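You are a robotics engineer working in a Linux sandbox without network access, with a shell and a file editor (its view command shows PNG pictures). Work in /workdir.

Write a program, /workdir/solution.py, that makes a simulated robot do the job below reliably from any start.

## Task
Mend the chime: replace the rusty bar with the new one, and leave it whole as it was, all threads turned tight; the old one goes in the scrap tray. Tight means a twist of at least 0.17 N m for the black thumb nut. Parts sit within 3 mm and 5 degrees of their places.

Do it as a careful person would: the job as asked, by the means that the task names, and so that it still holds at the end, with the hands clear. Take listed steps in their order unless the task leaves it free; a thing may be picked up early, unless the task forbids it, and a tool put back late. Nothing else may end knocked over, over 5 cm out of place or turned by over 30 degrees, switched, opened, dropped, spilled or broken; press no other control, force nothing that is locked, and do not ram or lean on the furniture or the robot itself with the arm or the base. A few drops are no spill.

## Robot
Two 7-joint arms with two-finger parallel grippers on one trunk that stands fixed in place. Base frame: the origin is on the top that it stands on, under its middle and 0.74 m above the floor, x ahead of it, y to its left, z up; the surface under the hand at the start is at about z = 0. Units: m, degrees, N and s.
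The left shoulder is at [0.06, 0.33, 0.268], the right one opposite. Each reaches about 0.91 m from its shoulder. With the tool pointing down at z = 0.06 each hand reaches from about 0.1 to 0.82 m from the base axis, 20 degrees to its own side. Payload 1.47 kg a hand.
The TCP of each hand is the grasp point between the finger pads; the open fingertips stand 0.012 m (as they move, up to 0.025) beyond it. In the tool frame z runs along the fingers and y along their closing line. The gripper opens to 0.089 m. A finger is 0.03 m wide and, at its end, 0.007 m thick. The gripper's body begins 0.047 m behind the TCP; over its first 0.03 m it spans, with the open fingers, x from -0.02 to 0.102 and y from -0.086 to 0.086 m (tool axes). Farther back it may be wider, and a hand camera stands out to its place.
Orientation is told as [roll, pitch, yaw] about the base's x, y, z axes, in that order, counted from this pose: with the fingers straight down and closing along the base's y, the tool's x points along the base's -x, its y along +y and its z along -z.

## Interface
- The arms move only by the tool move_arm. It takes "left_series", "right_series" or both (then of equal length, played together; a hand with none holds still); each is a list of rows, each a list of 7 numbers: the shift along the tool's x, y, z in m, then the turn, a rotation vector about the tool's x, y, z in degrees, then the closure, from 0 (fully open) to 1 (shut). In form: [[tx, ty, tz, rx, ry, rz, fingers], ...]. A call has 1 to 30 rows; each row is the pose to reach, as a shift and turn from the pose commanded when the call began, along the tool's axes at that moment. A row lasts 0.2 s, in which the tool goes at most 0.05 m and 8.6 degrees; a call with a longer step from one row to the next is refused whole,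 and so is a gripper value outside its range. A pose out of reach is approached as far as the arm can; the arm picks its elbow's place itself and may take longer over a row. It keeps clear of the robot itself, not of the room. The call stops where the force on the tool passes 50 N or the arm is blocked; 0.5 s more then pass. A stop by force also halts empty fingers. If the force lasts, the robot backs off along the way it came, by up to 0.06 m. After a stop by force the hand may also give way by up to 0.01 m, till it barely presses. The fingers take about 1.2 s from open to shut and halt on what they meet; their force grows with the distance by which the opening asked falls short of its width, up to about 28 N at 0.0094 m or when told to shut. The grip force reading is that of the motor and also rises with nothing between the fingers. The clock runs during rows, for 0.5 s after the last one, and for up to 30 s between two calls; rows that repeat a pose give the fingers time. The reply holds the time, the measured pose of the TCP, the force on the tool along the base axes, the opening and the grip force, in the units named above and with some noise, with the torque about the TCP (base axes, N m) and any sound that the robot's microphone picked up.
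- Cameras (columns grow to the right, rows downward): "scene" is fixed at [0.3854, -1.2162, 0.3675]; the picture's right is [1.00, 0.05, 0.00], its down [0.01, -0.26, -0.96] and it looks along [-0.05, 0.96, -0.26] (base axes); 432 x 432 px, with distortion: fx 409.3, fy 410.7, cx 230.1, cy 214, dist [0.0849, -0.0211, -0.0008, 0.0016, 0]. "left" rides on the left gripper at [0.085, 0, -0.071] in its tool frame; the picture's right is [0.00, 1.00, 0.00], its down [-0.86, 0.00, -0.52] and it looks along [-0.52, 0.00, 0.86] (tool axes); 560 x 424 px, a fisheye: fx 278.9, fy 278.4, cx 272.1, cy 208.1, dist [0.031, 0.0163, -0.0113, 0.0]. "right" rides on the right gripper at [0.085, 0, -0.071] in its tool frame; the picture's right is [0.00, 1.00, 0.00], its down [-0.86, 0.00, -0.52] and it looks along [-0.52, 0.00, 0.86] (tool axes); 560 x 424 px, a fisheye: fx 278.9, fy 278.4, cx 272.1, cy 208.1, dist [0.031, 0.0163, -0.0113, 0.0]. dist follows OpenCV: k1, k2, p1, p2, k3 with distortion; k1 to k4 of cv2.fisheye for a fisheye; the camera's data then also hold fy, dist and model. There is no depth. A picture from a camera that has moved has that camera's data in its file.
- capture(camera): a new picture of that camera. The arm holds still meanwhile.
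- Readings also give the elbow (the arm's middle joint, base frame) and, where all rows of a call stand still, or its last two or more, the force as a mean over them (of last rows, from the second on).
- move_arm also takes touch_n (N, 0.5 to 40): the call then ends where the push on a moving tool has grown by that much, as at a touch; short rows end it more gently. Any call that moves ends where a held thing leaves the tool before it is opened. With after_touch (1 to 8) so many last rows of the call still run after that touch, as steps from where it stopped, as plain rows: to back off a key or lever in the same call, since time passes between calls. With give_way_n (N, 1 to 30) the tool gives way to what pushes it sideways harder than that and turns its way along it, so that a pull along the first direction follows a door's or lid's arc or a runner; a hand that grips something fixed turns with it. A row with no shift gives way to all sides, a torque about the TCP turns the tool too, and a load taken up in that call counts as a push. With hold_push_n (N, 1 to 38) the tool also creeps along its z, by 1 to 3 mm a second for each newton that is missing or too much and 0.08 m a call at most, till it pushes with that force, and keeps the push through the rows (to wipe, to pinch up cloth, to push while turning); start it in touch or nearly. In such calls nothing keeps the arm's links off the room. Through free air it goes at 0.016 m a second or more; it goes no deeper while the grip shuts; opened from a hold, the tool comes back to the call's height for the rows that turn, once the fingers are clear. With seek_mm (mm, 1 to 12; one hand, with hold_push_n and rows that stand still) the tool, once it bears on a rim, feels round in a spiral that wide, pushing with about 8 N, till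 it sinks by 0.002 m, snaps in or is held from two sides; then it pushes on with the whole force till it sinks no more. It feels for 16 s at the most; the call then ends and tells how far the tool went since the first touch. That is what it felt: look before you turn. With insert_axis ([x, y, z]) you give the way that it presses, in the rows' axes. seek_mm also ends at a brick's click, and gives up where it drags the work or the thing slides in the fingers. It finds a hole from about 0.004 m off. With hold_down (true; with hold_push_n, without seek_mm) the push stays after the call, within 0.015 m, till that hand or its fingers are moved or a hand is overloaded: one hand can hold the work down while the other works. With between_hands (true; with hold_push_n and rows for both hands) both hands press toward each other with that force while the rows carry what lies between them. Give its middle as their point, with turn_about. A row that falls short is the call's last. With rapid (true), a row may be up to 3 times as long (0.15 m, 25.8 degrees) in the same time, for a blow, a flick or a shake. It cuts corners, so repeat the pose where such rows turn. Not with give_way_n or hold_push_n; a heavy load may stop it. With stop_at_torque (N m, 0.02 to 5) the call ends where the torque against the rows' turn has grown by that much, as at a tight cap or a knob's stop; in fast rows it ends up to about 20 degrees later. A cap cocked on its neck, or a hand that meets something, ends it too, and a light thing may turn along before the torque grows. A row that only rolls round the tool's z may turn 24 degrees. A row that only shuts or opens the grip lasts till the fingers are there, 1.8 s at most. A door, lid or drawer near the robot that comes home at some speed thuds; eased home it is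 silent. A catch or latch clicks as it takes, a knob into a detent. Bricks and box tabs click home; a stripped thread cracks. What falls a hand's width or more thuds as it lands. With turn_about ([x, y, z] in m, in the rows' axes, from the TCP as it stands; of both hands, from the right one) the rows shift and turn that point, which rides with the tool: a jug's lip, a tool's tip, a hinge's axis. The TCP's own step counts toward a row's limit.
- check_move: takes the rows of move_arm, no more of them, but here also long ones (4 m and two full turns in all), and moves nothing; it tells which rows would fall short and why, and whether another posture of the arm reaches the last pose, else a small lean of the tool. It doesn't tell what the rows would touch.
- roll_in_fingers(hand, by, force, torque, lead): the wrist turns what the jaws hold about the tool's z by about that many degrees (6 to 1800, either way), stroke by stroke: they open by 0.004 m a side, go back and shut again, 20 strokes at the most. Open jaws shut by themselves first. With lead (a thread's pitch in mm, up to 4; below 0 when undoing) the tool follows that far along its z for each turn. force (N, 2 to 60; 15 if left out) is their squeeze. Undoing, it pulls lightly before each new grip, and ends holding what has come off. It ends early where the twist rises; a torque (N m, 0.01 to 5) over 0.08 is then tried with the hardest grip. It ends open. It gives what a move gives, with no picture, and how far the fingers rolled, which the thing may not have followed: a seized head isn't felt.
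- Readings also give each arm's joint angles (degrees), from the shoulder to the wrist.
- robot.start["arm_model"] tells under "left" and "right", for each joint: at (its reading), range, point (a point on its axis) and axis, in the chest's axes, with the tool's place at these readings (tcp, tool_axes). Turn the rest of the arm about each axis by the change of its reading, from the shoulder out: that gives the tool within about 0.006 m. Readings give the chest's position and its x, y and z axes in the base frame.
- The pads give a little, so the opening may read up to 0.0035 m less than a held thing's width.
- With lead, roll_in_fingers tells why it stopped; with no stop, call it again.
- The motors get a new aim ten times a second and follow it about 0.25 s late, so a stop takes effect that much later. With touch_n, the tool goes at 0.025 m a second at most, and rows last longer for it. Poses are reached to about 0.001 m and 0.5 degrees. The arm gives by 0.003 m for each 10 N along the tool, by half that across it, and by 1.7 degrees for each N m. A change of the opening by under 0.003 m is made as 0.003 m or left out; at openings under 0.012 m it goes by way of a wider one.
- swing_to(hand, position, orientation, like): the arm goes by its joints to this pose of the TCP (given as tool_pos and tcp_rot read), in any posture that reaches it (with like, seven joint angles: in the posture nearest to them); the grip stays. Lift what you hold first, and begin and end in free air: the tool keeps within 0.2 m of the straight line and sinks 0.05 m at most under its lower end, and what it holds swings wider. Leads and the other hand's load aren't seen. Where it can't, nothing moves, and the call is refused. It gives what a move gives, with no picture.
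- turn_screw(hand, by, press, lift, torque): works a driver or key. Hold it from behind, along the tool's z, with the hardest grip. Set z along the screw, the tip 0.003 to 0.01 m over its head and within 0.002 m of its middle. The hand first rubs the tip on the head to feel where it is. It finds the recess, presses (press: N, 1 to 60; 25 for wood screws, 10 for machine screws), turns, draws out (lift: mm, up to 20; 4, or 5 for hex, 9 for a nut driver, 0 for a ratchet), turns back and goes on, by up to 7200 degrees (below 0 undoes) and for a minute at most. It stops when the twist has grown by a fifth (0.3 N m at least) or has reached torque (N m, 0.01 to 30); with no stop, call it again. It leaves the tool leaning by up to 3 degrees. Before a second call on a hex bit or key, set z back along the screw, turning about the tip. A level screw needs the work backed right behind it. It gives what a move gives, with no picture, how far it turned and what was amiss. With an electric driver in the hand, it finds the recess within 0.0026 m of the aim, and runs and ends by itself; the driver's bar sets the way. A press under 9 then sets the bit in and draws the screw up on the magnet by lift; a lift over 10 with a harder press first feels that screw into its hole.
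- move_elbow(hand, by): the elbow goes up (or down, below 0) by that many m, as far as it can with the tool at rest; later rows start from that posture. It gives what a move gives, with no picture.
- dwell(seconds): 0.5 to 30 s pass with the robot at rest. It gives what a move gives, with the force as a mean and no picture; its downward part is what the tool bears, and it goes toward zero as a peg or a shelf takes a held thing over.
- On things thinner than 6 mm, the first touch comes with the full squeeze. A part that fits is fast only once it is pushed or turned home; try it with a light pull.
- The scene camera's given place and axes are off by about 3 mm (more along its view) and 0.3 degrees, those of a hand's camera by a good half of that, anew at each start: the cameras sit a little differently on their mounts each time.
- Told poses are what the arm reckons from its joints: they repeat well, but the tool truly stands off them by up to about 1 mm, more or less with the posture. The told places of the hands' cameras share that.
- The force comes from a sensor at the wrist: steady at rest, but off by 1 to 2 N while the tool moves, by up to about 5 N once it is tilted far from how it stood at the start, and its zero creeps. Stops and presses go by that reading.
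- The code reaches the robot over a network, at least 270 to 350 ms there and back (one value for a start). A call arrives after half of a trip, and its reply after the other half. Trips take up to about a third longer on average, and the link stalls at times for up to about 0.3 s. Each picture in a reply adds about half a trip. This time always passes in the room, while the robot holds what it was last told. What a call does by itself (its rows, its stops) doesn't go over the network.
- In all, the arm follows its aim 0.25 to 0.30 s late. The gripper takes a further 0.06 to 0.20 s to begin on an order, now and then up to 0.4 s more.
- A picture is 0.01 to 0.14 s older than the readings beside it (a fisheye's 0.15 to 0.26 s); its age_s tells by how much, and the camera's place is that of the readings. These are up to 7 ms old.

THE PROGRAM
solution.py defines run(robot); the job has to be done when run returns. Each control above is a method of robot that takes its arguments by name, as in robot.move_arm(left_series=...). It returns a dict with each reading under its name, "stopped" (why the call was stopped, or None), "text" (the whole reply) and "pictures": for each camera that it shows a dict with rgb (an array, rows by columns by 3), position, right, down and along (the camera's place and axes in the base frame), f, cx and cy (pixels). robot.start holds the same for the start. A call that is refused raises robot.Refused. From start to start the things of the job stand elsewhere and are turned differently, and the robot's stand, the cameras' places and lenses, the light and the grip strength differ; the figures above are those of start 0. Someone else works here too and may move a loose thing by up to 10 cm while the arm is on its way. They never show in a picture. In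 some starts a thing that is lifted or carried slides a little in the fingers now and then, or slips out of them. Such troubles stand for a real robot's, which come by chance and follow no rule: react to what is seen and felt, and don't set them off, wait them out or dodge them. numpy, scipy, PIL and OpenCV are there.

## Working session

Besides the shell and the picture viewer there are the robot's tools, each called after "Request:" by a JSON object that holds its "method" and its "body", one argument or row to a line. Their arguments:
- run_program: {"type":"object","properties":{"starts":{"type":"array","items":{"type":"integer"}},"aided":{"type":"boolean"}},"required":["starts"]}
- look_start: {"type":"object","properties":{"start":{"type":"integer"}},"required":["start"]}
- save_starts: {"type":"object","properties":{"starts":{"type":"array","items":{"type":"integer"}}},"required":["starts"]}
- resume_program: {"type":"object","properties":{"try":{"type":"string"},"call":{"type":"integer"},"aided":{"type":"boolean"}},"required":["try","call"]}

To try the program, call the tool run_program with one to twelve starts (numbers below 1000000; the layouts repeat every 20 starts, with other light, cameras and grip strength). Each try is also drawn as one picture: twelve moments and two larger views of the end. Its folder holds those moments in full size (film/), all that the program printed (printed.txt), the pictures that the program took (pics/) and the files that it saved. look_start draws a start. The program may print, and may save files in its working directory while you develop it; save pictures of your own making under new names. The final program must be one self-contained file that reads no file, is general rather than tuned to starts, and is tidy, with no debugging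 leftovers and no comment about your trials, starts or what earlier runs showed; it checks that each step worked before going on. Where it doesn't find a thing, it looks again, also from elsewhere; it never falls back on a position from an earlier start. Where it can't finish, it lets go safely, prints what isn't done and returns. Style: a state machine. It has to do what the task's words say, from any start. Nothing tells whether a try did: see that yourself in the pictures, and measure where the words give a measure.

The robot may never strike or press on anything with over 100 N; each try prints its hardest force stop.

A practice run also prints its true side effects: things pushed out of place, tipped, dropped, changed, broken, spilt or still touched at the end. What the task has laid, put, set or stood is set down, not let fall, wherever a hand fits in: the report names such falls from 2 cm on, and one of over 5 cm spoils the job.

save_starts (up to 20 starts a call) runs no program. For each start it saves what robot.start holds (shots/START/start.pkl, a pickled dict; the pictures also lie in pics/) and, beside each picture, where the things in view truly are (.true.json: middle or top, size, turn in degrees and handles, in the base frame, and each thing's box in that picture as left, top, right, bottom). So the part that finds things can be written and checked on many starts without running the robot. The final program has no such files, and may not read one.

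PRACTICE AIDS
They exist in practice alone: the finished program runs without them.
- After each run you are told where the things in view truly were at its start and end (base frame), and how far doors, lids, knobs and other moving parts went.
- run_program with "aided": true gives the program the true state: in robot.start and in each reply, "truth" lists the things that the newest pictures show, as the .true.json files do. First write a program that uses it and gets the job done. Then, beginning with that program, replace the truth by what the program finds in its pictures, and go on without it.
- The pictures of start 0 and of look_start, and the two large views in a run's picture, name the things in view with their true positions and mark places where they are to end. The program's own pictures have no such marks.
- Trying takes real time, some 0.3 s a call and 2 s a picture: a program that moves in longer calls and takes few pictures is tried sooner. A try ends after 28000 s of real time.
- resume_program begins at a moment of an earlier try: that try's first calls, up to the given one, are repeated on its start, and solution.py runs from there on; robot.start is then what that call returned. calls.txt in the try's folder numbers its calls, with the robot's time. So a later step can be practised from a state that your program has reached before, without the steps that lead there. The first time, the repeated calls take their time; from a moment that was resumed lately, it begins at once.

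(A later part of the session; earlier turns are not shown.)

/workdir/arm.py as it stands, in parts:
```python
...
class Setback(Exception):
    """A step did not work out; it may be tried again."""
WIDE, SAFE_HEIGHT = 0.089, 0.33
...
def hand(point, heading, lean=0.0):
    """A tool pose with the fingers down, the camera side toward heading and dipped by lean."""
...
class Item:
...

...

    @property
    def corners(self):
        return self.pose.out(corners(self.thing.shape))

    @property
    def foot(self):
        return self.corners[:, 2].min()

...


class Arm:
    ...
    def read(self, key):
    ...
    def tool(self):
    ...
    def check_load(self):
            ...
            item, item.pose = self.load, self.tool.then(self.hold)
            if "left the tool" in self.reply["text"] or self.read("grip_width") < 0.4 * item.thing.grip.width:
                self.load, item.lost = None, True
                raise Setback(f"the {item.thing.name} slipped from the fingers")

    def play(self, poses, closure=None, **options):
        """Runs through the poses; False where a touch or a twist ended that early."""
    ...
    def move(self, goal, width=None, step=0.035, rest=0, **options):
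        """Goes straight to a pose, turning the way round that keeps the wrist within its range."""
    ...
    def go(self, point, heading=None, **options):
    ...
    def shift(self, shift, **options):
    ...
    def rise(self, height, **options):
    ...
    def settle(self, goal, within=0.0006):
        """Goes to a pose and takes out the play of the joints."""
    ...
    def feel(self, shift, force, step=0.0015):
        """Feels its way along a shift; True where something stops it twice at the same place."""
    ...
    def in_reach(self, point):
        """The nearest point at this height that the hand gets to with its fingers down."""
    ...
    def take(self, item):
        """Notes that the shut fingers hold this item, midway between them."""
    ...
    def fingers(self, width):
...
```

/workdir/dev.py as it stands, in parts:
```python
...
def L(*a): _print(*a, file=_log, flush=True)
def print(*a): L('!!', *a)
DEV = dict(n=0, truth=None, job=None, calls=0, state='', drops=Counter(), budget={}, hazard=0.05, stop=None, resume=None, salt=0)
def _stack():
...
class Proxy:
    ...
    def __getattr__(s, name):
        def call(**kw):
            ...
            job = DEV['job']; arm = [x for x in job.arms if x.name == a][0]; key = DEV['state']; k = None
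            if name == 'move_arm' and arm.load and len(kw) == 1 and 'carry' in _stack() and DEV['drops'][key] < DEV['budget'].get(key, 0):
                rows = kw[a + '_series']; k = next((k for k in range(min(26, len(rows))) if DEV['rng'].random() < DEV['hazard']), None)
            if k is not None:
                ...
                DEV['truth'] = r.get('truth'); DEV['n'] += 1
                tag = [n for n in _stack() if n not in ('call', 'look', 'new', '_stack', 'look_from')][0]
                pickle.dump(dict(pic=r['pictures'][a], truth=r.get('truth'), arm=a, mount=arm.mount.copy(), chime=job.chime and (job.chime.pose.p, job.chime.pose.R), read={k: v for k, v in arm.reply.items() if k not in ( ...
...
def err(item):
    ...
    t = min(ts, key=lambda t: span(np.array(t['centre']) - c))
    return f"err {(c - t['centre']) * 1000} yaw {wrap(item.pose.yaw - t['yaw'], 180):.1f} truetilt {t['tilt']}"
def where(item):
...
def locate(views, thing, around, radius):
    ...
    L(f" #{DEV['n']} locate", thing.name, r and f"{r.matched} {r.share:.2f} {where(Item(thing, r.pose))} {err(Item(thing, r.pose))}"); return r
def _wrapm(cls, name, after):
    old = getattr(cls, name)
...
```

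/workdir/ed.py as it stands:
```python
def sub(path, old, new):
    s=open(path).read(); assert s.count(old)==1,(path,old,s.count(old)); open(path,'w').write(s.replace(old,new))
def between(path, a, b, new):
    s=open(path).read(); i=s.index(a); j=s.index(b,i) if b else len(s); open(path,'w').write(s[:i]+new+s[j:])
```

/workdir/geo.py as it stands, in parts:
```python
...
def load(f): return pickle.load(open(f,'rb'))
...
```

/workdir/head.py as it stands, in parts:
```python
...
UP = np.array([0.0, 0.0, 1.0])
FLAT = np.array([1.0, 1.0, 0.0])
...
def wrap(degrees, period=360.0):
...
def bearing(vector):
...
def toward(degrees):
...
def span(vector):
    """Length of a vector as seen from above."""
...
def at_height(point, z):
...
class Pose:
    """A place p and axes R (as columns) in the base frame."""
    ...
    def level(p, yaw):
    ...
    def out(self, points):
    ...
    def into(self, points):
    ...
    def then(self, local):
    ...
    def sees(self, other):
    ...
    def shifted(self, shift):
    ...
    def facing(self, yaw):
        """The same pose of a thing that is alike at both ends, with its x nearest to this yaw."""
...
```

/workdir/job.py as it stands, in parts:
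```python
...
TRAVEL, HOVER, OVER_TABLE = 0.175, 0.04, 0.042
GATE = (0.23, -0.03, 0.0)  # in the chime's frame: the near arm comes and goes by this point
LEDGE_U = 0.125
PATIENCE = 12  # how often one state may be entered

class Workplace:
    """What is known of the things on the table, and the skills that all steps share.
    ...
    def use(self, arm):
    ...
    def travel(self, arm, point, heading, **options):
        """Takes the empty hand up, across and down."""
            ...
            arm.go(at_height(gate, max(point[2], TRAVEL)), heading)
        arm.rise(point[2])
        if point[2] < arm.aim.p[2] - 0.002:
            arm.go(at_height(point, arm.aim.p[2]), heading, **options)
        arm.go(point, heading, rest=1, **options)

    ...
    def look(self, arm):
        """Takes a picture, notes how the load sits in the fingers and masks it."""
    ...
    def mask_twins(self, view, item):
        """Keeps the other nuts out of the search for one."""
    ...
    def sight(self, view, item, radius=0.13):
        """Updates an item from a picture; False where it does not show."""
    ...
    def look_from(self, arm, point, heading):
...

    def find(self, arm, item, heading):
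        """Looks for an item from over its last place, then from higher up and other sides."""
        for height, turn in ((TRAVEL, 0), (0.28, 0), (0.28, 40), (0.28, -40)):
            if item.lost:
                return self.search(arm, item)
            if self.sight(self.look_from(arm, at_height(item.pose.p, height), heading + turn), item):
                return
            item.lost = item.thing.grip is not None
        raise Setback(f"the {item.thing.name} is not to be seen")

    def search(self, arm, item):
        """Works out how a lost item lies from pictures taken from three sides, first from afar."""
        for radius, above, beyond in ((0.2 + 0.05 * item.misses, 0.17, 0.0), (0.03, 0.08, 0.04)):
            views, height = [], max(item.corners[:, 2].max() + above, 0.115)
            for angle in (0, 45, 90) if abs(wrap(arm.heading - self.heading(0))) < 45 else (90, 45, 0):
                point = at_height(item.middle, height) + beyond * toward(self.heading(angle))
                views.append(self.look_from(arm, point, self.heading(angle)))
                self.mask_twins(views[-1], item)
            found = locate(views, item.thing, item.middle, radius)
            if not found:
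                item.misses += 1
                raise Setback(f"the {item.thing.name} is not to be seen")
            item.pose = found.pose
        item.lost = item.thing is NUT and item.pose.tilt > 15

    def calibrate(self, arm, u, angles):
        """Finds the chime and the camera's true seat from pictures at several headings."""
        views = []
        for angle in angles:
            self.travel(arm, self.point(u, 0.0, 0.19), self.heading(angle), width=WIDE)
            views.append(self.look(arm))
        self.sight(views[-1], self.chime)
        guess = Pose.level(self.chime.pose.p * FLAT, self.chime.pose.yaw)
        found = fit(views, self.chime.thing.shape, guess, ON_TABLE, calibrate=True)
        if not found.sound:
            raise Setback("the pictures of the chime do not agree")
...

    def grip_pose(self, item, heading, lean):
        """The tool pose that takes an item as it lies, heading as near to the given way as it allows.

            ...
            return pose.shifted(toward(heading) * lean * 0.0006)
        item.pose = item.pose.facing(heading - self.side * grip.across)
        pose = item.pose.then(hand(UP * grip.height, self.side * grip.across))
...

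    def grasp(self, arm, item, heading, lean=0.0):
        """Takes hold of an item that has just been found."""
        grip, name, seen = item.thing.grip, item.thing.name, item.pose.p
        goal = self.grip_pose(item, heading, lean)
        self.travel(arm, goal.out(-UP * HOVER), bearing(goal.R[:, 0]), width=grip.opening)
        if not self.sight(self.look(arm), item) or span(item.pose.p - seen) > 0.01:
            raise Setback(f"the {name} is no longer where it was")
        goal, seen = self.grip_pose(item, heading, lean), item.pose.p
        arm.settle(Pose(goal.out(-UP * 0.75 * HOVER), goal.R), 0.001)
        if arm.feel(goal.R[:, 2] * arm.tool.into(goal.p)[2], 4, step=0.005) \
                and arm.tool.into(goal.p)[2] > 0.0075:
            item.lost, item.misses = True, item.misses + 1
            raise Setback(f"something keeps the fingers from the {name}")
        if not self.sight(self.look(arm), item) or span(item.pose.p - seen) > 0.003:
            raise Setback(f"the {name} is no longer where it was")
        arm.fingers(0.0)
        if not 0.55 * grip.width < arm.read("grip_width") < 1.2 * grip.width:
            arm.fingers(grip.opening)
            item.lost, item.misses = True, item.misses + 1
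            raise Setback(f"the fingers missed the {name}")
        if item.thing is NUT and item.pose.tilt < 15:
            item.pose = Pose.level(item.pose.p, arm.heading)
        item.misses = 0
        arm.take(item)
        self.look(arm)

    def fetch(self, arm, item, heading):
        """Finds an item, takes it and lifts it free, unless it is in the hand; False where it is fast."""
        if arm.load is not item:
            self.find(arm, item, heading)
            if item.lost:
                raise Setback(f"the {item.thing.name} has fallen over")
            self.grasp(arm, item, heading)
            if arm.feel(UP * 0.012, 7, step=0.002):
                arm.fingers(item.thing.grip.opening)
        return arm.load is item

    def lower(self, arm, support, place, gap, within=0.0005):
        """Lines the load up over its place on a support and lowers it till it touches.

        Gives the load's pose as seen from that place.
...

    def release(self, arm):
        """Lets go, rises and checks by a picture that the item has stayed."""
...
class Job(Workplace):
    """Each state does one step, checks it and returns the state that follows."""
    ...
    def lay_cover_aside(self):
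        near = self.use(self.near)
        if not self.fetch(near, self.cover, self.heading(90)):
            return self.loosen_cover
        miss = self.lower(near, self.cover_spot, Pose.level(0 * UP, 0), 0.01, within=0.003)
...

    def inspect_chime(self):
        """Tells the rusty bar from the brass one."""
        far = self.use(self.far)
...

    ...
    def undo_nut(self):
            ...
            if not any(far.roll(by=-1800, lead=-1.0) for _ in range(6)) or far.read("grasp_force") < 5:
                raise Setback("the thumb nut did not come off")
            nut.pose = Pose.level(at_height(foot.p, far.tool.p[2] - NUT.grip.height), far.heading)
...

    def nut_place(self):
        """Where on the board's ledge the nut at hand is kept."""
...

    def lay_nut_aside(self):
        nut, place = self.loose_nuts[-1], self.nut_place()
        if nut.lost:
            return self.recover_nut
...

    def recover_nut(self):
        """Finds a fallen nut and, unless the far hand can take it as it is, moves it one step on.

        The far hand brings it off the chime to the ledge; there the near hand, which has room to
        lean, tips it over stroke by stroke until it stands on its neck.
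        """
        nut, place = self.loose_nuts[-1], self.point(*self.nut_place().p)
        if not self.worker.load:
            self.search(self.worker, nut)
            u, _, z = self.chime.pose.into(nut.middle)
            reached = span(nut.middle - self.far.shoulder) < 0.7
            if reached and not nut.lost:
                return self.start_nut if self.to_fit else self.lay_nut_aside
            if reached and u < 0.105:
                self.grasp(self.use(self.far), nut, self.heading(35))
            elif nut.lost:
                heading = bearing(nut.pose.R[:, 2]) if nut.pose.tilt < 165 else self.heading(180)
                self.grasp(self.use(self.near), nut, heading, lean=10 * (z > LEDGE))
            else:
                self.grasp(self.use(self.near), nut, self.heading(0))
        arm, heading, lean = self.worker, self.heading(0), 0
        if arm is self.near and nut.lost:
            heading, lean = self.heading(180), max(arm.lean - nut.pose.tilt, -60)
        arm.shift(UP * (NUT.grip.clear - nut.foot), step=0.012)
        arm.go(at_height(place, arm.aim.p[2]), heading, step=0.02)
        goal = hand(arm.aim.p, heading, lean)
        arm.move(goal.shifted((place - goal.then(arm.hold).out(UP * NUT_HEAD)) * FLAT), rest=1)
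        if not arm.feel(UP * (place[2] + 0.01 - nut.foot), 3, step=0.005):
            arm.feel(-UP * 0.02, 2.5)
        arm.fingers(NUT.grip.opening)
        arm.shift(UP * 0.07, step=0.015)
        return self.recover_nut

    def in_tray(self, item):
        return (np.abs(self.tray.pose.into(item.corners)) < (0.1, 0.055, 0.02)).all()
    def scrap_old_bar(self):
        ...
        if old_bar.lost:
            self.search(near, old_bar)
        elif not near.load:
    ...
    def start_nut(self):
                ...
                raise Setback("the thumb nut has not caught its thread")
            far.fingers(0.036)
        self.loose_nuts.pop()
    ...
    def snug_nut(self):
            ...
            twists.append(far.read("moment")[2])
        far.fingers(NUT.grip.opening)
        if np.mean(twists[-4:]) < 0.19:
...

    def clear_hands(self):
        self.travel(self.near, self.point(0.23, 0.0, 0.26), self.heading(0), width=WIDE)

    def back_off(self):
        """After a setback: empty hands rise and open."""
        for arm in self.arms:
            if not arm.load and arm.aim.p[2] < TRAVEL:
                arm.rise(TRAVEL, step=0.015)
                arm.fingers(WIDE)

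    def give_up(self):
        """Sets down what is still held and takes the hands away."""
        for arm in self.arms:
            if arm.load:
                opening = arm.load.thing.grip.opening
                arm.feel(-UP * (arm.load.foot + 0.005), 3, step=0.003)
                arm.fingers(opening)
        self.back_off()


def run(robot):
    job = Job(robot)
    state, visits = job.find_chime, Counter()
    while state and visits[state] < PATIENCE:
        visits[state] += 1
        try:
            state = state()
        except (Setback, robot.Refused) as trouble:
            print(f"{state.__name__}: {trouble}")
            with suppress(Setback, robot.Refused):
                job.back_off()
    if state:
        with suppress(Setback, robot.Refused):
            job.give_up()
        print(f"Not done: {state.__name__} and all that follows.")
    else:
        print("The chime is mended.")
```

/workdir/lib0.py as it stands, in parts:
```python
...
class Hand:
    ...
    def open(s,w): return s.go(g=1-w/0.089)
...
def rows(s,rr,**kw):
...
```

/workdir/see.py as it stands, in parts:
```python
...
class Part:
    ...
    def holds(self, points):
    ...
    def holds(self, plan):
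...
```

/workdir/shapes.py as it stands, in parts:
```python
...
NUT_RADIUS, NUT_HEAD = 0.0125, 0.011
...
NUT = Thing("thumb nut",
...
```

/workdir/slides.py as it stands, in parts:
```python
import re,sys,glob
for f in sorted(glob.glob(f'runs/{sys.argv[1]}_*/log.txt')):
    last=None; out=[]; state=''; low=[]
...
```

```bash
cd /workdir && cat > e2.py <<'E'
from ed import *
sub('job.py','''LEDGE_U = 0.125
''','''LEDGE_U, TIPPING_U, LEDGE_V = 0.125, 0.135, 0.032  # where the nuts are kept on the board
FINGERS = np.array([(x, side * y, z) for x in (-0.016, -0.008, 0.0, 0.008, 0.016) for side in (-1, 1)
                    for y, z in ((0.018, 0.0235), (0.027, 0.0235), (0.018, 0.008), (0.031, 0.008))])
''')
sub('job.py','''        arm.rise(point[2])
        if point[2] < arm.aim.p[2] - 0.002:
''','''        if point[2] > arm.aim.p[2] + 0.002:
            arm.go(arm.in_reach(at_height(arm.aim.p, point[2])))
        elif point[2] < arm.aim.p[2] - 0.002:
''')
between('job.py','    def find(self, arm, item, heading):','    def calibrate(','''    def find(self, arm, item, heading):
        """Looks for an item from over its last place; for a large one also from higher up."""
        for height, turn in ((TRAVEL, 0), (0.28, 0), (0.28, 40), (0.28, -40)):
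            if self.sight(self.look_from(arm, at_height(item.pose.p, height), heading + turn), item):
                return
            if item.thing.grip:
                item.lost = True
                break
        raise Setback(f"the {item.thing.name} is not where it was left")

    def look_round(self, item, point):
        """Pictures from three sides of a point, kept toward the chime's centre line, where there is room."""
        u, v, z = self.chime.pose.into(point)
        arm, views = self.use(self.near) if u > 0.2 else self.worker, []
        for angle in (0, 45, 90) if abs(wrap(arm.heading - self.heading(0))) < 45 else (90, 45, 0):
            place = self.point(u + 0.04 * toward(angle)[0], v - np.clip(v, -0.06, 0.06), z)
            views.append(self.look_from(arm, place, self.heading(angle)))
            self.mask_twins(views[-1], item)
        return views

    def search(self, item):
        """Finds a lost item near its last place or along the table, then works out how it lies."""
        for point in (at_height(item.middle, item.top + 0.17),
                      *(self.point(u, 0.0, 0.29) for u in (0.3, 0.5, 0.1, -0.05))):
            found = locate(self.look_round(item, point), item.thing, point, 0.25)
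            if found:
                item.pose = found.pose
                views = self.look_round(item, at_height(item.middle, max(item.top + 0.08, 0.115)))
                found = refit(views, item.thing, found.pose)
                item.pose = found.pose if found.sound else item.pose
                item.lost = item.thing is NUT and item.pose.tilt > 15
                return
        raise Setback(f"the {item.thing.name} is not to be seen")

''')
between('job.py','    def grip_pose(','        item.pose = item.pose.facing(heading - self.side * grip.across)','''    def clashes(self, tool):
        """How many points of the fingers, opened for a nut, would lie inside the chime."""
        points = self.chime.pose.into(tool.out(FINGERS))
        return sum(part.holds(points).sum() for part in self.chime.thing.shape)

    def grip_pose(self, item, heading, lean):
        """The tool pose that takes an item as it lies, heading as near to the given way as it allows.

        After repeated misses it is another one.
        """
        grip, turns = item.thing.grip, (0, 30, -30, 60, -60, 90)
        if item.thing is NUT:
            if 15 < item.pose.tilt < 165:
                heading, turns = heading + wrap(bearing(item.pose.R[:, 2]) - heading, 180), (0, 90)
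            point = at_height(item.middle, item.foot + grip.height + 0.00012 * abs(lean))
            poses = [min((hand(point + (slide + 0.0001 * lean) * toward(heading + turn), heading + turn, lean)
                          for slide in (0.0, 0.004, -0.004, 0.008, -0.008)), key=self.clashes) for turn in turns]
            return sorted(poses, key=self.clashes)[item.misses // 2 % len(poses)]
''')
between('job.py','    def grasp(','    def lower(','''    def grasp(self, arm, item, heading, lean=0.0):
        """Takes hold of an item that has just been found, and looks out for it on the way."""
        grip, name, seen = item.thing.grip, item.thing.name, item.pose.p
        goal = self.grip_pose(item, heading, lean)
        self.travel(arm, goal.out(-UP * HOVER), bearing(goal.R[:, 0]), width=grip.opening)
        in_sight = self.sight(self.look(arm), item) or item.thing is NUT  # a nut is easily hidden
        if not in_sight or span(item.pose.p - seen) > 0.01:
            raise Setback(f"the {name} is no longer where it was")
        goal, seen = self.grip_pose(item, heading, lean), item.pose.p
        arm.settle(Pose(goal.out(-UP * 0.75 * HOVER), goal.R), 0.001)
        if arm.feel(goal.R[:, 2] * arm.tool.into(goal.p)[2], 4, step=0.005) \\
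                and arm.tool.into(goal.p)[2] > 0.0075:
            item.lost, item.misses = True, item.misses + 1
            raise Setback(f"something keeps the fingers from the {name}")
        in_sight = self.sight(self.look(arm), item) or item.thing is NUT
        if not in_sight or span(item.pose.p - seen) > 0.003:
            raise Setback(f"the {name} is no longer where it was")
        arm.fingers(0.0)
        if not 0.55 * grip.width < arm.read("grip_width") < 1.2 * grip.width:
            arm.fingers(grip.opening)
            item.lost, item.misses = True, item.misses + 1
            raise Setback(f"the fingers missed the {name}")
        if item.thing is NUT and item.pose.tilt < 15:
            item.pose = Pose.level(item.pose.p, arm.heading)
        item.misses = 0
        arm.take(item)
        self.look(arm)

    def fetch(self, arm, item, heading):
        """Finds an item, takes it and lifts it free, unless it is in the hand; False where it is fast."""
        if arm.load is not item:
            if item.lost:
                self.search(item)
            else:
                self.find(arm, item, heading)
            self.grasp(arm, item, heading)
            if arm.feel(UP * 0.012, 7, step=0.002):
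                arm.fingers(item.thing.grip.opening)
        return arm.load is item

''')
between('job.py','    def nut_place(self):','    def lay_nut_aside','')
sub('job.py','''        nut, place = self.loose_nuts[-1], self.nut_place()
        if nut.lost:''','''        nut = self.loose_nuts[-1]
        place = Pose.level([LEDGE_U, self.side * (-LEDGE_V if self.to_undo else LEDGE_V), LEDGE], 0)
        if nut.lost:''')
between('job.py','    def recover_nut(self):','    def in_tray(','''    def recover_nut(self):
        """Finds a fallen nut and, unless the far hand can take it as it is, moves it one step on.

        It is brought to the ledge and laid along the chime; there the near hand, which has room
        to lean, tips it over stroke by stroke until it stands on its neck.
        """
        nut, place = self.loose_nuts[-1], self.point(TIPPING_U, self.side * LEDGE_V, LEDGE)
        if not self.worker.load:
            self.search(nut)
            lies, reached = self.chime.pose.sees(nut.pose), span(nut.middle - self.far.shoulder) < 0.7
            if reached and not nut.lost:
                return self.start_nut if self.to_fit else self.lay_nut_aside
            if span(nut.middle - place) < 0.025 and abs(lies.R[1, 2]) < 0.35:
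                self.grasp(self.use(self.near), nut, self.heading(0), lean=-25 if lies.R[0, 2] < -0.3 else 25)
            else:
                inward = self.heading(0) - 30 * np.sign(lies.p[1])
                self.grasp(self.use(self.far if reached else self.near), nut, inward)
        arm, lean = self.worker, 0.0
        if abs(arm.lean) > 10:
            lean = np.clip(arm.lean - math.copysign(nut.pose.tilt, arm.lean), -50, 25)
        arm.shift(UP * (NUT.grip.clear - nut.foot), step=0.012)
        arm.go(at_height(place, arm.aim.p[2]), self.heading(0), step=0.02)
        goal = hand(arm.aim.p, arm.heading, lean)
        arm.move(goal.shifted((place - goal.then(arm.hold).out(UP * NUT_HEAD)) * FLAT), rest=1)
        if not arm.feel(UP * (place[2] + 0.01 - nut.foot), 3, step=0.005):
            arm.feel(-UP * 0.02, 2.5)
        arm.fingers(NUT.grip.opening)
        arm.shift(UP * 0.07, step=0.015)
        return self.recover_nut

''')
sub('job.py','self.search(near, old_bar)','self.search(old_bar)')
sub('job.py','far.fingers(0.036)','far.fingers(NUT.grip.opening)')
between('job.py','        if not self.fetch(near, self.cover, self.heading(90)):\n            raise Setback("the cover is stuck")','    def clear_hands','''        if self.fetch(near, self.cover, self.heading(90)):
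            if self.lower(near, self.chime, seat, 0.014, within=0.0007).p[2] > 0.004:
                near.shift(UP * 0.01, step=0.004, rest=1)
                raise Setback("the cover does not go down on the board")
            for push in (10, 16, 22, 28, 34):
                near.play([near.aim] * 8, hold_push_n=push)
                if "snap" in near.reply["text"]:
                    break
            else:
                near.shift(UP * 0.02, step=0.004, rest=1)
                raise Setback("the cover has not snapped on")
            self.cover.pose = self.chime.pose.then(seat)
            self.release(near)
        if self.cover.lost or span(self.cover.pose.p - self.chime.pose.p) > 0.004:
            raise Setback("the cover does not sit on the board")
        return self.clear_hands

''')
between('job.py','    def back_off(self):',None,'''    def back_off(self):
        """After a setback: empty hands rise and open."""
        for arm in self.arms:
            if not arm.load and arm.aim.p[2] < TRAVEL:
                arm.rise(TRAVEL, step=0.015)
                arm.fingers(WIDE)

    def give_up(self):
        """Sets down what is still held and takes the hands away."""
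        for arm in self.arms:
            if arm.load:
                opening = arm.load.thing.grip.opening
                arm.feel(-UP * (arm.load.foot + 0.005), 3, step=0.003)
                arm.fingers(opening)
        self.back_off()


def run(robot):
    job = Job(robot)
    stages = [(job.find_chime, "finding the things"), (job.loosen_cover, "taking the cover off"),
              (job.undo_nut, "undoing the thumb nuts"), (job.scrap_old_bar, "scrapping the rusty bar"),
              (job.seat_new_bar, "seating the new bar"), (job.start_nut, "tightening the thumb nuts"),
              (job.close_cover, "putting the cover on"), (job.clear_hands, "clearing the hands")]
    state, visits = job.find_chime, Counter()
    while state and visits[state] < PATIENCE:
        visits[state] += 1
        if len(stages) > 1 and state == stages[1][0]:
            stages.pop(0)
        try:
            state = state()
        except (Setback, robot.Refused) as trouble:
            print(f"{stages[0][1]}: {trouble}")
            with suppress(Setback, robot.Refused):
                job.back_off()
    if state:
        with suppress(Setback, robot.Refused):
            job.give_up()
        print(f"Not done: {', '.join(words for _, words in stages)}.")
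    else:
        print("The chime is mended.")
''')
sub('arm.py','''    @property
    def middle(self):''','''    @property
    def top(self):
        return self.corners[:, 2].max()

    @property
    def middle(self):''')
sub('dev.py','''def _wrapm(cls''','''_search = Workplace.search
def _new_search(self, item):
    _search(self, item); L(f" #{DEV['n']} FOUND", DEV['fits'][-1], where(item), err(item))
Workplace.search = _new_search
def _wrapm(cls''')
sub('dev.py',"if name == 'move_arm' and arm.load and len(kw) == 1 and 'carry' in _stack() and DEV['drops'][key] < DEV['budget'].get(key, 0):\n                rows = kw[a + '_series']; k = next((k for k in range(min(26, len(rows))) if DEV['rng'].random() < DEV['hazard']), None)",
"if name == 'move_arm' and arm.load and len(kw) == 1 and 'carry' in _stack() and DEV['drops'][key] < DEV['budget'].get(key, 0):\n                rows = kw[a + '_series']; k = next((k for k in range(min(26, len(rows))) if DEV['rng'].random() < DEV['hazard'] * (0.15 if abs(rows[-1][2]) > 0.7 * np.linalg.norm(rows[-1][:3]) else 1)), None)")
sub('dev.py',"('call', 'look', 'new', '_stack', 'look_from')","('call', 'look', 'new', '_stack', 'look_from', 'look_round')")
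E
python3 e2.py
cat > rep.py <<'E'
# compact report of setbacks and searches:  rep.py RUN [starts]
import re,sys,glob
for f in sorted(glob.glob(f'runs/{sys.argv[1]}_*/log.txt')):
    if sys.argv[2:] and f.split('start')[1].split('/')[0] not in sys.argv[2:]: continue
    print('---',f.split('/')[1]); last=''; seen={}
    for l in open(f):
        l=l.rstrip()
        if l.startswith('=='): last=l
        if ' FOUND ' in l or ('locate' in l and 'None' in l):
            l=re.sub(r'\s+',' ',l).replace('FOUND ','').replace('thumb nut','nut').replace('rusty bar','old').replace('new bar','new').replace('truetilt','T').replace('[ ','[')
            l=re.sub(r'(-?\d+)\.\d\b',r'\1',l)
            if ' nut ' in l: l=re.sub(r' yaw \S+','',l)
        elif l.startswith('!!') or 'Error' in l or 'STOP' in l or ('stopped' in l and 'TOUCH' not in l and 'left the tool' not in l and 'come off' not in l and 'twist at the wrist' not in l):
            l='  '+re.sub(r'!! [a-z ]+: ','!! ',l)[:170].replace('from the fingers','')+' @'+last[3:].replace(' call','')
        else: continue
        k=re.sub(r'#\d+|\d\.\d+|@.*| err.*','',l); seen[k]=seen.get(k,0)+1
        if seen[k]<=2 or 'slipped' in l: print(l)
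    print('  last',last)
E
cat > c1.py <<'E'
PATIENCE = 18
def SETUP(job):
    DEV['budget'] = dict(lay_nut_aside=3, scrap_old_bar=1, seat_new_bar=2, start_nut=2); DEV['hazard'] = 0.09; DEV['stop'] = 'snug_nut'
E
python3 - <<'E'
import pickle,glob
print([f.split('/')[-1] for f in sorted(glob.glob('/workdir/runs/029_start19/state_*'))][:22])
print([f.split('/')[-1] for f in sorted(glob.glob('/workdir/runs/029_start0/state_*'))][:22])
E
grep -n '^==' runs/029_start19/log.txt | sed -n 7,18p;  grep -n '^==' runs/029_start0/log.txt | sed -n 12,22p
```

```text
['state_0000.pk', 'state_0005.pk', 'state_0022.pk', 'state_0060.pk', 'state_0090.pk', 'state_0098.pk', 'state_0107.pk', 'state_0116.pk', 'state_0126.pk', 'state_0144.pk', 'state_0154.pk', 'state_0161.pk', 'state_0162.pk', 'state_0163.pk', 'state_0200.pk', 'state_0241.pk', 'state_0277.pk', 'state_0314.pk', 'state_0351.pk', 'state_0387.pk', 'state_0420.pk', 'state_0448.pk']
['state_0000.pk', 'state_0006.pk', 'state_0023.pk', 'state_0061.pk', 'state_0093.pk', 'state_0101.pk', 'state_0109.pk', 'state_0113.pk', 'state_0131.pk', 'state_0151.pk', 'state_0152.pk', 'state_0153.pk', 'state_0171.pk', 'state_0195.pk', 'state_0205.pk', 'state_0211.pk', 'state_0246.pk', 'state_0280.pk', 'state_0308.pk', 'state_0336.pk', 'state_0364.pk', 'state_0393.pk']
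110:== lay_nut_aside call 107
120:== lay_nut_aside call 116
121:== recover_nut call 116
131:== recover_nut call 126
146:== lay_nut_aside call 144
147:== undo_nut call 144
159:== lay_nut_aside call 154
167:== lay_nut_aside call 161
168:== recover_nut call 161
171:== recover_nut call 162
174:== recover_nut call 163
208:== recover_nut call 200
155:== recover_nut call 151
158:== recover_nut call 152
161:== recover_nut call 153
176:== lay_nut_aside call 171
205:== undo_nut call 195
217:== lay_nut_aside call 205
224:== lay_nut_aside call 211
225:== recover_nut call 211
257:== recover_nut call 246
289:== recover_nut call 280
315:== recover_nut call 308
```

```bash
cd /workdir && ./build.sh dev.py c1.py && python3 -m pyflakes head.py 2>/dev/null | head -3; cat head.py see.py shapes.py arm.py job.py > tmp/all.py; python3 -m pyflakes tmp/all.py 2>&1 | head
```

```text
1438 solution.py
python3.13: No module named pyflakes
```

Request:
{"method": "run_program", "body": {
  "starts": [0,19,14,9,11,12,13,15],
  "aided": true
}}

```text
start 0: the program ran to its end; ended at 1476 s after 682 calls; force stops 0; side effects: none; picture: runs/031_start0/film.png
truly, at the start (base frame, m): new bar middle [0.353, -0.463, 0.019], turned -66.0 degrees; chime cover middle [0.226, -0.198, 0.057], turned -45.0 degrees; scrap tray top [0.544, -0.552, 0.004], turned -45.0 degrees; leaflet middle [0.509, -0.138, 0.133], turned -46.0 degrees; card rest middle [0.353, -0.463, 0.009], turned -66.0 degrees; scrap tray middle [0.544, -0.552, 0.013], turned -45.0 degrees; door chime base middle [0.226, -0.198, 0.03], turned -45.0 degrees
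truly, at the end (base frame, m): brass tone bar middle [0.259, -0.164, 0.052], turned -45.0 degrees; new bar middle [0.353, -0.463, 0.019], turned -66.0 degrees; black thumb nut middle [0.213, -0.211, 0.042], turned -16.0 degrees; black thumb nut middle [0.292, -0.308, 0.026], turned 1.0 degrees; black thumb nut middle [0.227, -0.133, 0.062], turned -45.0 degrees; black thumb nut middle [0.291, -0.196, 0.062], turned -45.0 degrees; chime cover middle [0.45, -0.717, 0.039], turned -45.0 degrees; rusty bar middle [0.195, -0.231, 0.052], turned -45.0 degrees; scrap tray top [0.544, -0.552, 0.004], turned -45.0 degrees; door chime base middle [0.227, -0.197, 0.03], turned -45.0 degrees; leaflet middle [0.509, -0.138, 0.133], turned -46.0 degrees; card rest middle [0.353, -0.463, 0.009], turned -66.0 degrees; scrap tray middle [0.544, -0.552, 0.013], turned -45.0 degrees

start 19: the program ran to its end; ended at 2215 s after 1168 calls; force stops 0; side effects: none; picture: runs/031_start19/film.png
truly, at the start (base frame, m): new bar middle [0.478, 0.315, 0.019], turned 33.0 degrees; chime cover middle [0.233, 0.191, 0.057], turned 45.0 degrees; scrap tray top [0.587, 0.509, 0.004], turned 45.0 degrees; leaflet middle [0.285, 0.604, 0.133], turned 36.0 degrees; door chime base middle [0.233, 0.191, 0.03], turned 45.0 degrees; card rest middle [0.478, 0.315, 0.009], turned 33.0 degrees; scrap tray middle [0.587, 0.509, 0.013], turned 45.0 degrees
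truly, at the end (base frame, m): brass tone bar middle [0.197, 0.219, 0.052], turned 45.0 degrees; new bar middle [0.478, 0.315, 0.019], turned 33.0 degrees; black thumb nut middle [0.341, 0.251, 0.026], turned 110.0 degrees; black thumb nut middle [0.296, 0.297, 0.026], turned -91.0 degrees; black thumb nut middle [0.165, 0.188, 0.062], turned 45.0 degrees; black thumb nut middle [0.23, 0.251, 0.062], turned 45.0 degrees; chime cover middle [0.613, 0.238, 0.039], turned 45.0 degrees; rusty bar middle [0.26, 0.172, 0.054], turned 44.0 degrees; scrap tray top [0.587, 0.509, 0.004], turned 45.0 degrees; door chime base middle [0.23, 0.186, 0.03], turned 45.0 degrees; card rest middle [0.478, 0.315, 0.009], turned 33.0 degrees

start 14: the program ran to its end; ended at 1683 s after 800 calls; force stops 0; side effects: none; picture: runs/031_start14/film.png
truly, at the start (base frame, m): new bar middle [0.421, -0.334, 0.019], turned -26.0 degrees; chime cover middle [0.191, -0.163, 0.057], turned -45.0 degrees; scrap tray top [0.509, -0.516, 0.004], turned -45.0 degrees; leaflet middle [0.472, -0.076, 0.133], turned -37.0 degrees; scrap tray middle [0.509, -0.516, 0.013], turned -45.0 degrees; card rest middle [0.421, -0.334, 0.009], turned -26.0 degrees; door chime base middle [0.191, -0.163, 0.03], turned -45.0 degrees
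truly, at the end (base frame, m): brass tone bar middle [0.227, -0.12, 0.052], turned -43.0 degrees; new bar middle [0.164, -0.188, 0.052], turned -43.0 degrees; black thumb nut middle [0.446, -0.184, 0.015], turned -59.0 degrees; black thumb nut middle [0.51, -0.284, 0.008], turned 66.0 degrees; black thumb nut middle [0.194, -0.089, 0.062], turned -43.0 degrees; black thumb nut middle [0.26, -0.15, 0.062], turned -41.0 degrees; chime cover middle [0.393, -0.671, 0.039], turned -45.0 degrees; rusty bar middle [0.51, -0.516, 0.006], turned -45.0 degrees; scrap tray top [0.509, -0.516, 0.004], turned -45.0 degrees; leaflet middle [0.472, -0.076, 0.133], turned -37.0 degrees; card rest middle [0.422, -0.336, 0.009], turned -32.0 degrees; scrap tray middle [0.509, -0.516, 0.013], turned -45.0 degrees; door chime base middle [0.195, -0.153, 0.03], turned -43.0 degrees

start 9: the program ran to its end; ended at 1731 s after 855 calls; force stops 4, the hardest at 60 N; side effects: chime base was pushed out of place; picture: runs/031_start9/film.png
truly, at the start (base frame, m): new bar middle [0.216, -0.437, 0.019], turned -78.0 degrees; chime cover middle [0.226, -0.198, 0.057], turned -45.0 degrees; scrap tray top [0.544, -0.552, 0.004], turned -45.0 degrees; leaflet middle [0.631, -0.172, 0.133], turned -42.0 degrees; scrap tray middle [0.544, -0.552, 0.013], turned -45.0 degrees; card rest middle [0.216, -0.437, 0.009], turned -78.0 degrees; door chime base middle [0.226, -0.198, 0.03], turned -45.0 degrees
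truly, at the end (base frame, m): brass tone bar middle [0.23, -0.213, 0.052], turned -44.0 degrees; new bar middle [0.2, -0.455, 0.019], turned -60.0 degrees; black thumb nut middle [0.313, -0.317, 0.026], turned -150.0 degrees; black thumb nut middle [0.259, -0.362, 0.026], turned -104.0 degrees; black thumb nut middle [0.198, -0.182, 0.062], turned -44.0 degrees; black thumb nut middle [0.262, -0.245, 0.063], turned -35.0 degrees; chime cover middle [0.391, -0.675, 0.039], turned -45.0 degrees; rusty bar middle [0.212, -0.296, 0.04], turned -42.0 degrees; scrap tray top [0.544, -0.552, 0.004], turned -45.0 degrees; door chime base middle [0.198, -0.246, 0.03], turned -44.0 degrees; card rest middle [0.199, -0.455, 0.009], turned -60.0 degrees; leaflet middle [0.631, -0.172, 0.133], turned -42.0 degrees

start 11: the program ran to its end; ended at 1481 s after 659 calls; force stops 0; side effects: none; picture: runs/031_start11/film.png
truly, at the start (base frame, m): new bar middle [0.365, -0.407, 0.019], turned -33.0 degrees; chime cover middle [0.226, -0.198, 0.057], turned -45.0 degrees; scrap tray top [0.544, -0.552, 0.004], turned -45.0 degrees; card rest middle [0.365, -0.407, 0.009], turned -33.0 degrees; scrap tray middle [0.544, -0.552, 0.013], turned -45.0 degrees; leaflet middle [0.627, -0.114, 0.133], turned -39.0 degrees; door chime base middle [0.226, -0.198, 0.03], turned -45.0 degrees
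truly, at the end (base frame, m): brass tone bar middle [0.259, -0.164, 0.052], turned -45.0 degrees; new bar middle [0.366, -0.407, 0.019], turned -33.0 degrees; black thumb nut middle [0.355, -0.352, 0.011], turned 71.0 degrees; black thumb nut middle [0.291, -0.309, 0.026], turned -4.0 degrees; black thumb nut middle [0.228, -0.133, 0.062], turned -45.0 degrees; black thumb nut middle [0.291, -0.196, 0.062], turned -45.0 degrees; chime cover middle [0.402, -0.667, 0.039], turned -45.0 degrees; rusty bar middle [0.194, -0.229, 0.052], turned -45.0 degrees; scrap tray top [0.544, -0.552, 0.004], turned -45.0 degrees; card rest middle [0.367, -0.407, 0.009], turned -34.0 degrees; door chime base middle [0.227, -0.197, 0.03], turned -45.0 degrees; scrap tray middle [0.544, -0.552, 0.013], turned -45.0 degrees; leaflet middle [0.627, -0.114, 0.133], turned -39.0 degrees

start 12: the program ran to its end; ended at 2140 s after 1005 calls; force stops 6, the hardest at 73 N; side effects: chime nut1 on the floor; picture: runs/031_start12/film.png
truly, at the start (base frame, m): new bar middle [0.337, -0.446, 0.019], turned -45.0 degrees; chime cover middle [0.226, -0.198, 0.057], turned -45.0 degrees; scrap tray top [0.544, -0.552, 0.004], turned -45.0 degrees; card rest middle [0.337, -0.446, 0.009], turned -45.0 degrees; leaflet middle [0.535, -0.134, 0.133], turned -47.0 degrees; scrap tray middle [0.544, -0.552, 0.013], turned -45.0 degrees; door chime base middle [0.226, -0.198, 0.03], turned -45.0 degrees
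truly, at the end (base frame, m): brass tone bar middle [0.26, -0.156, 0.052], turned -47.0 degrees; new bar middle [0.193, -0.219, 0.052], turned -48.0 degrees; black thumb nut middle [0.162, -0.186, 0.062], turned 75.0 degrees; black thumb nut middle [0.229, -0.123, 0.062], turned -47.0 degrees; black thumb nut middle [0.291, -0.189, 0.062], turned -47.0 degrees; chime cover middle [0.455, -0.713, 0.039], turned -45.0 degrees; rusty bar middle [0.545, -0.55, 0.006], turned -45.0 degrees; scrap tray top [0.544, -0.552, 0.004], turned -45.0 degrees; scrap tray middle [0.544, -0.552, 0.013], turned -45.0 degrees; door chime base middle [0.226, -0.187, 0.03], turned -47.0 degrees; leaflet middle [0.535, -0.134, 0.133], turned -47.0 degrees

start 13: the program ran to its end; ended at 1139 s after 596 calls; force stops 0; side effects: none; picture: runs/031_start13/film.png
truly, at the start (base frame, m): new bar middle [0.442, -0.324, 0.019], turned -22.0 degrees; chime cover middle [0.226, -0.198, 0.057], turned -45.0 degrees; scrap tray top [0.544, -0.552, 0.004], turned -45.0 degrees; scrap tray middle [0.544, -0.552, 0.013], turned -45.0 degrees; leaflet middle [0.611, -0.143, 0.133], turned -64.0 degrees; card rest middle [0.442, -0.324, 0.009], turned -22.0 degrees; door chime base middle [0.226, -0.198, 0.03], turned -45.0 degrees
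truly, at the end (base frame, m): brass tone bar middle [0.259, -0.165, 0.052], turned -45.0 degrees; new bar middle [0.448, -0.325, 0.019], turned -20.0 degrees; black thumb nut middle [0.162, -0.198, 0.062], turned -45.0 degrees; black thumb nut middle [0.356, -0.318, 0.013], turned -135.0 degrees; black thumb nut middle [0.227, -0.133, 0.062], turned -45.0 degrees; black thumb nut middle [0.291, -0.197, 0.062], turned -45.0 degrees; chime cover middle [0.392, -0.675, 0.039], turned -45.0 degrees; rusty bar middle [0.194, -0.23, 0.052], turned -45.0 degrees; scrap tray top [0.544, -0.552, 0.004], turned -45.0 degrees; card rest middle [0.444, -0.323, 0.009], turned -23.0 degrees; door chime base middle [0.227, -0.197, 0.03], turned -45.0 degrees; leaflet middle [0.611, -0.143, 0.133], turned -64.0 degrees; scrap tray middle [0.544, -0.552, 0.013], turned -45.0 degrees

start 15: the program ran to its end; ended at 1595 s after 770 calls; force stops 1, the hardest at 54 N; side effects: none; picture: runs/031_start15/film.png
truly, at the start (base frame, m): new bar middle [0.359, -0.438, 0.019], turned -42.0 degrees; chime cover middle [0.226, -0.198, 0.057], turned -45.0 degrees; scrap tray top [0.544, -0.552, 0.004], turned -45.0 degrees; card rest middle [0.359, -0.438, 0.009], turned -42.0 degrees; scrap tray middle [0.544, -0.552, 0.013], turned -45.0 degrees; leaflet middle [0.574, -0.114, 0.133], turned -62.0 degrees; door chime base middle [0.226, -0.198, 0.03], turned -45.0 degrees
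truly, at the end (base frame, m): brass tone bar middle [0.26, -0.159, 0.052], turned -46.0 degrees; new bar middle [0.359, -0.438, 0.019], turned -42.0 degrees; black thumb nut middle [0.342, -0.261, 0.026], turned -5.0 degrees; black thumb nut middle [0.293, -0.303, 0.026], turned 28.0 degrees; black thumb nut middle [0.229, -0.126, 0.062], turned -46.0 degrees; black thumb nut middle [0.292, -0.191, 0.062], turned -48.0 degrees; chime cover middle [0.435, -0.702, 0.039], turned -45.0 degrees; rusty bar middle [0.194, -0.223, 0.052], turned -46.0 degrees; scrap tray top [0.544, -0.552, 0.004], turned -45.0 degrees; door chime base middle [0.227, -0.191, 0.03], turned -46.0 degrees; card rest middle [0.359, -0.438, 0.009], turned -42.0 degrees; leaflet middle [0.574, -0.114, 0.133], turned -62.0 degrees
```

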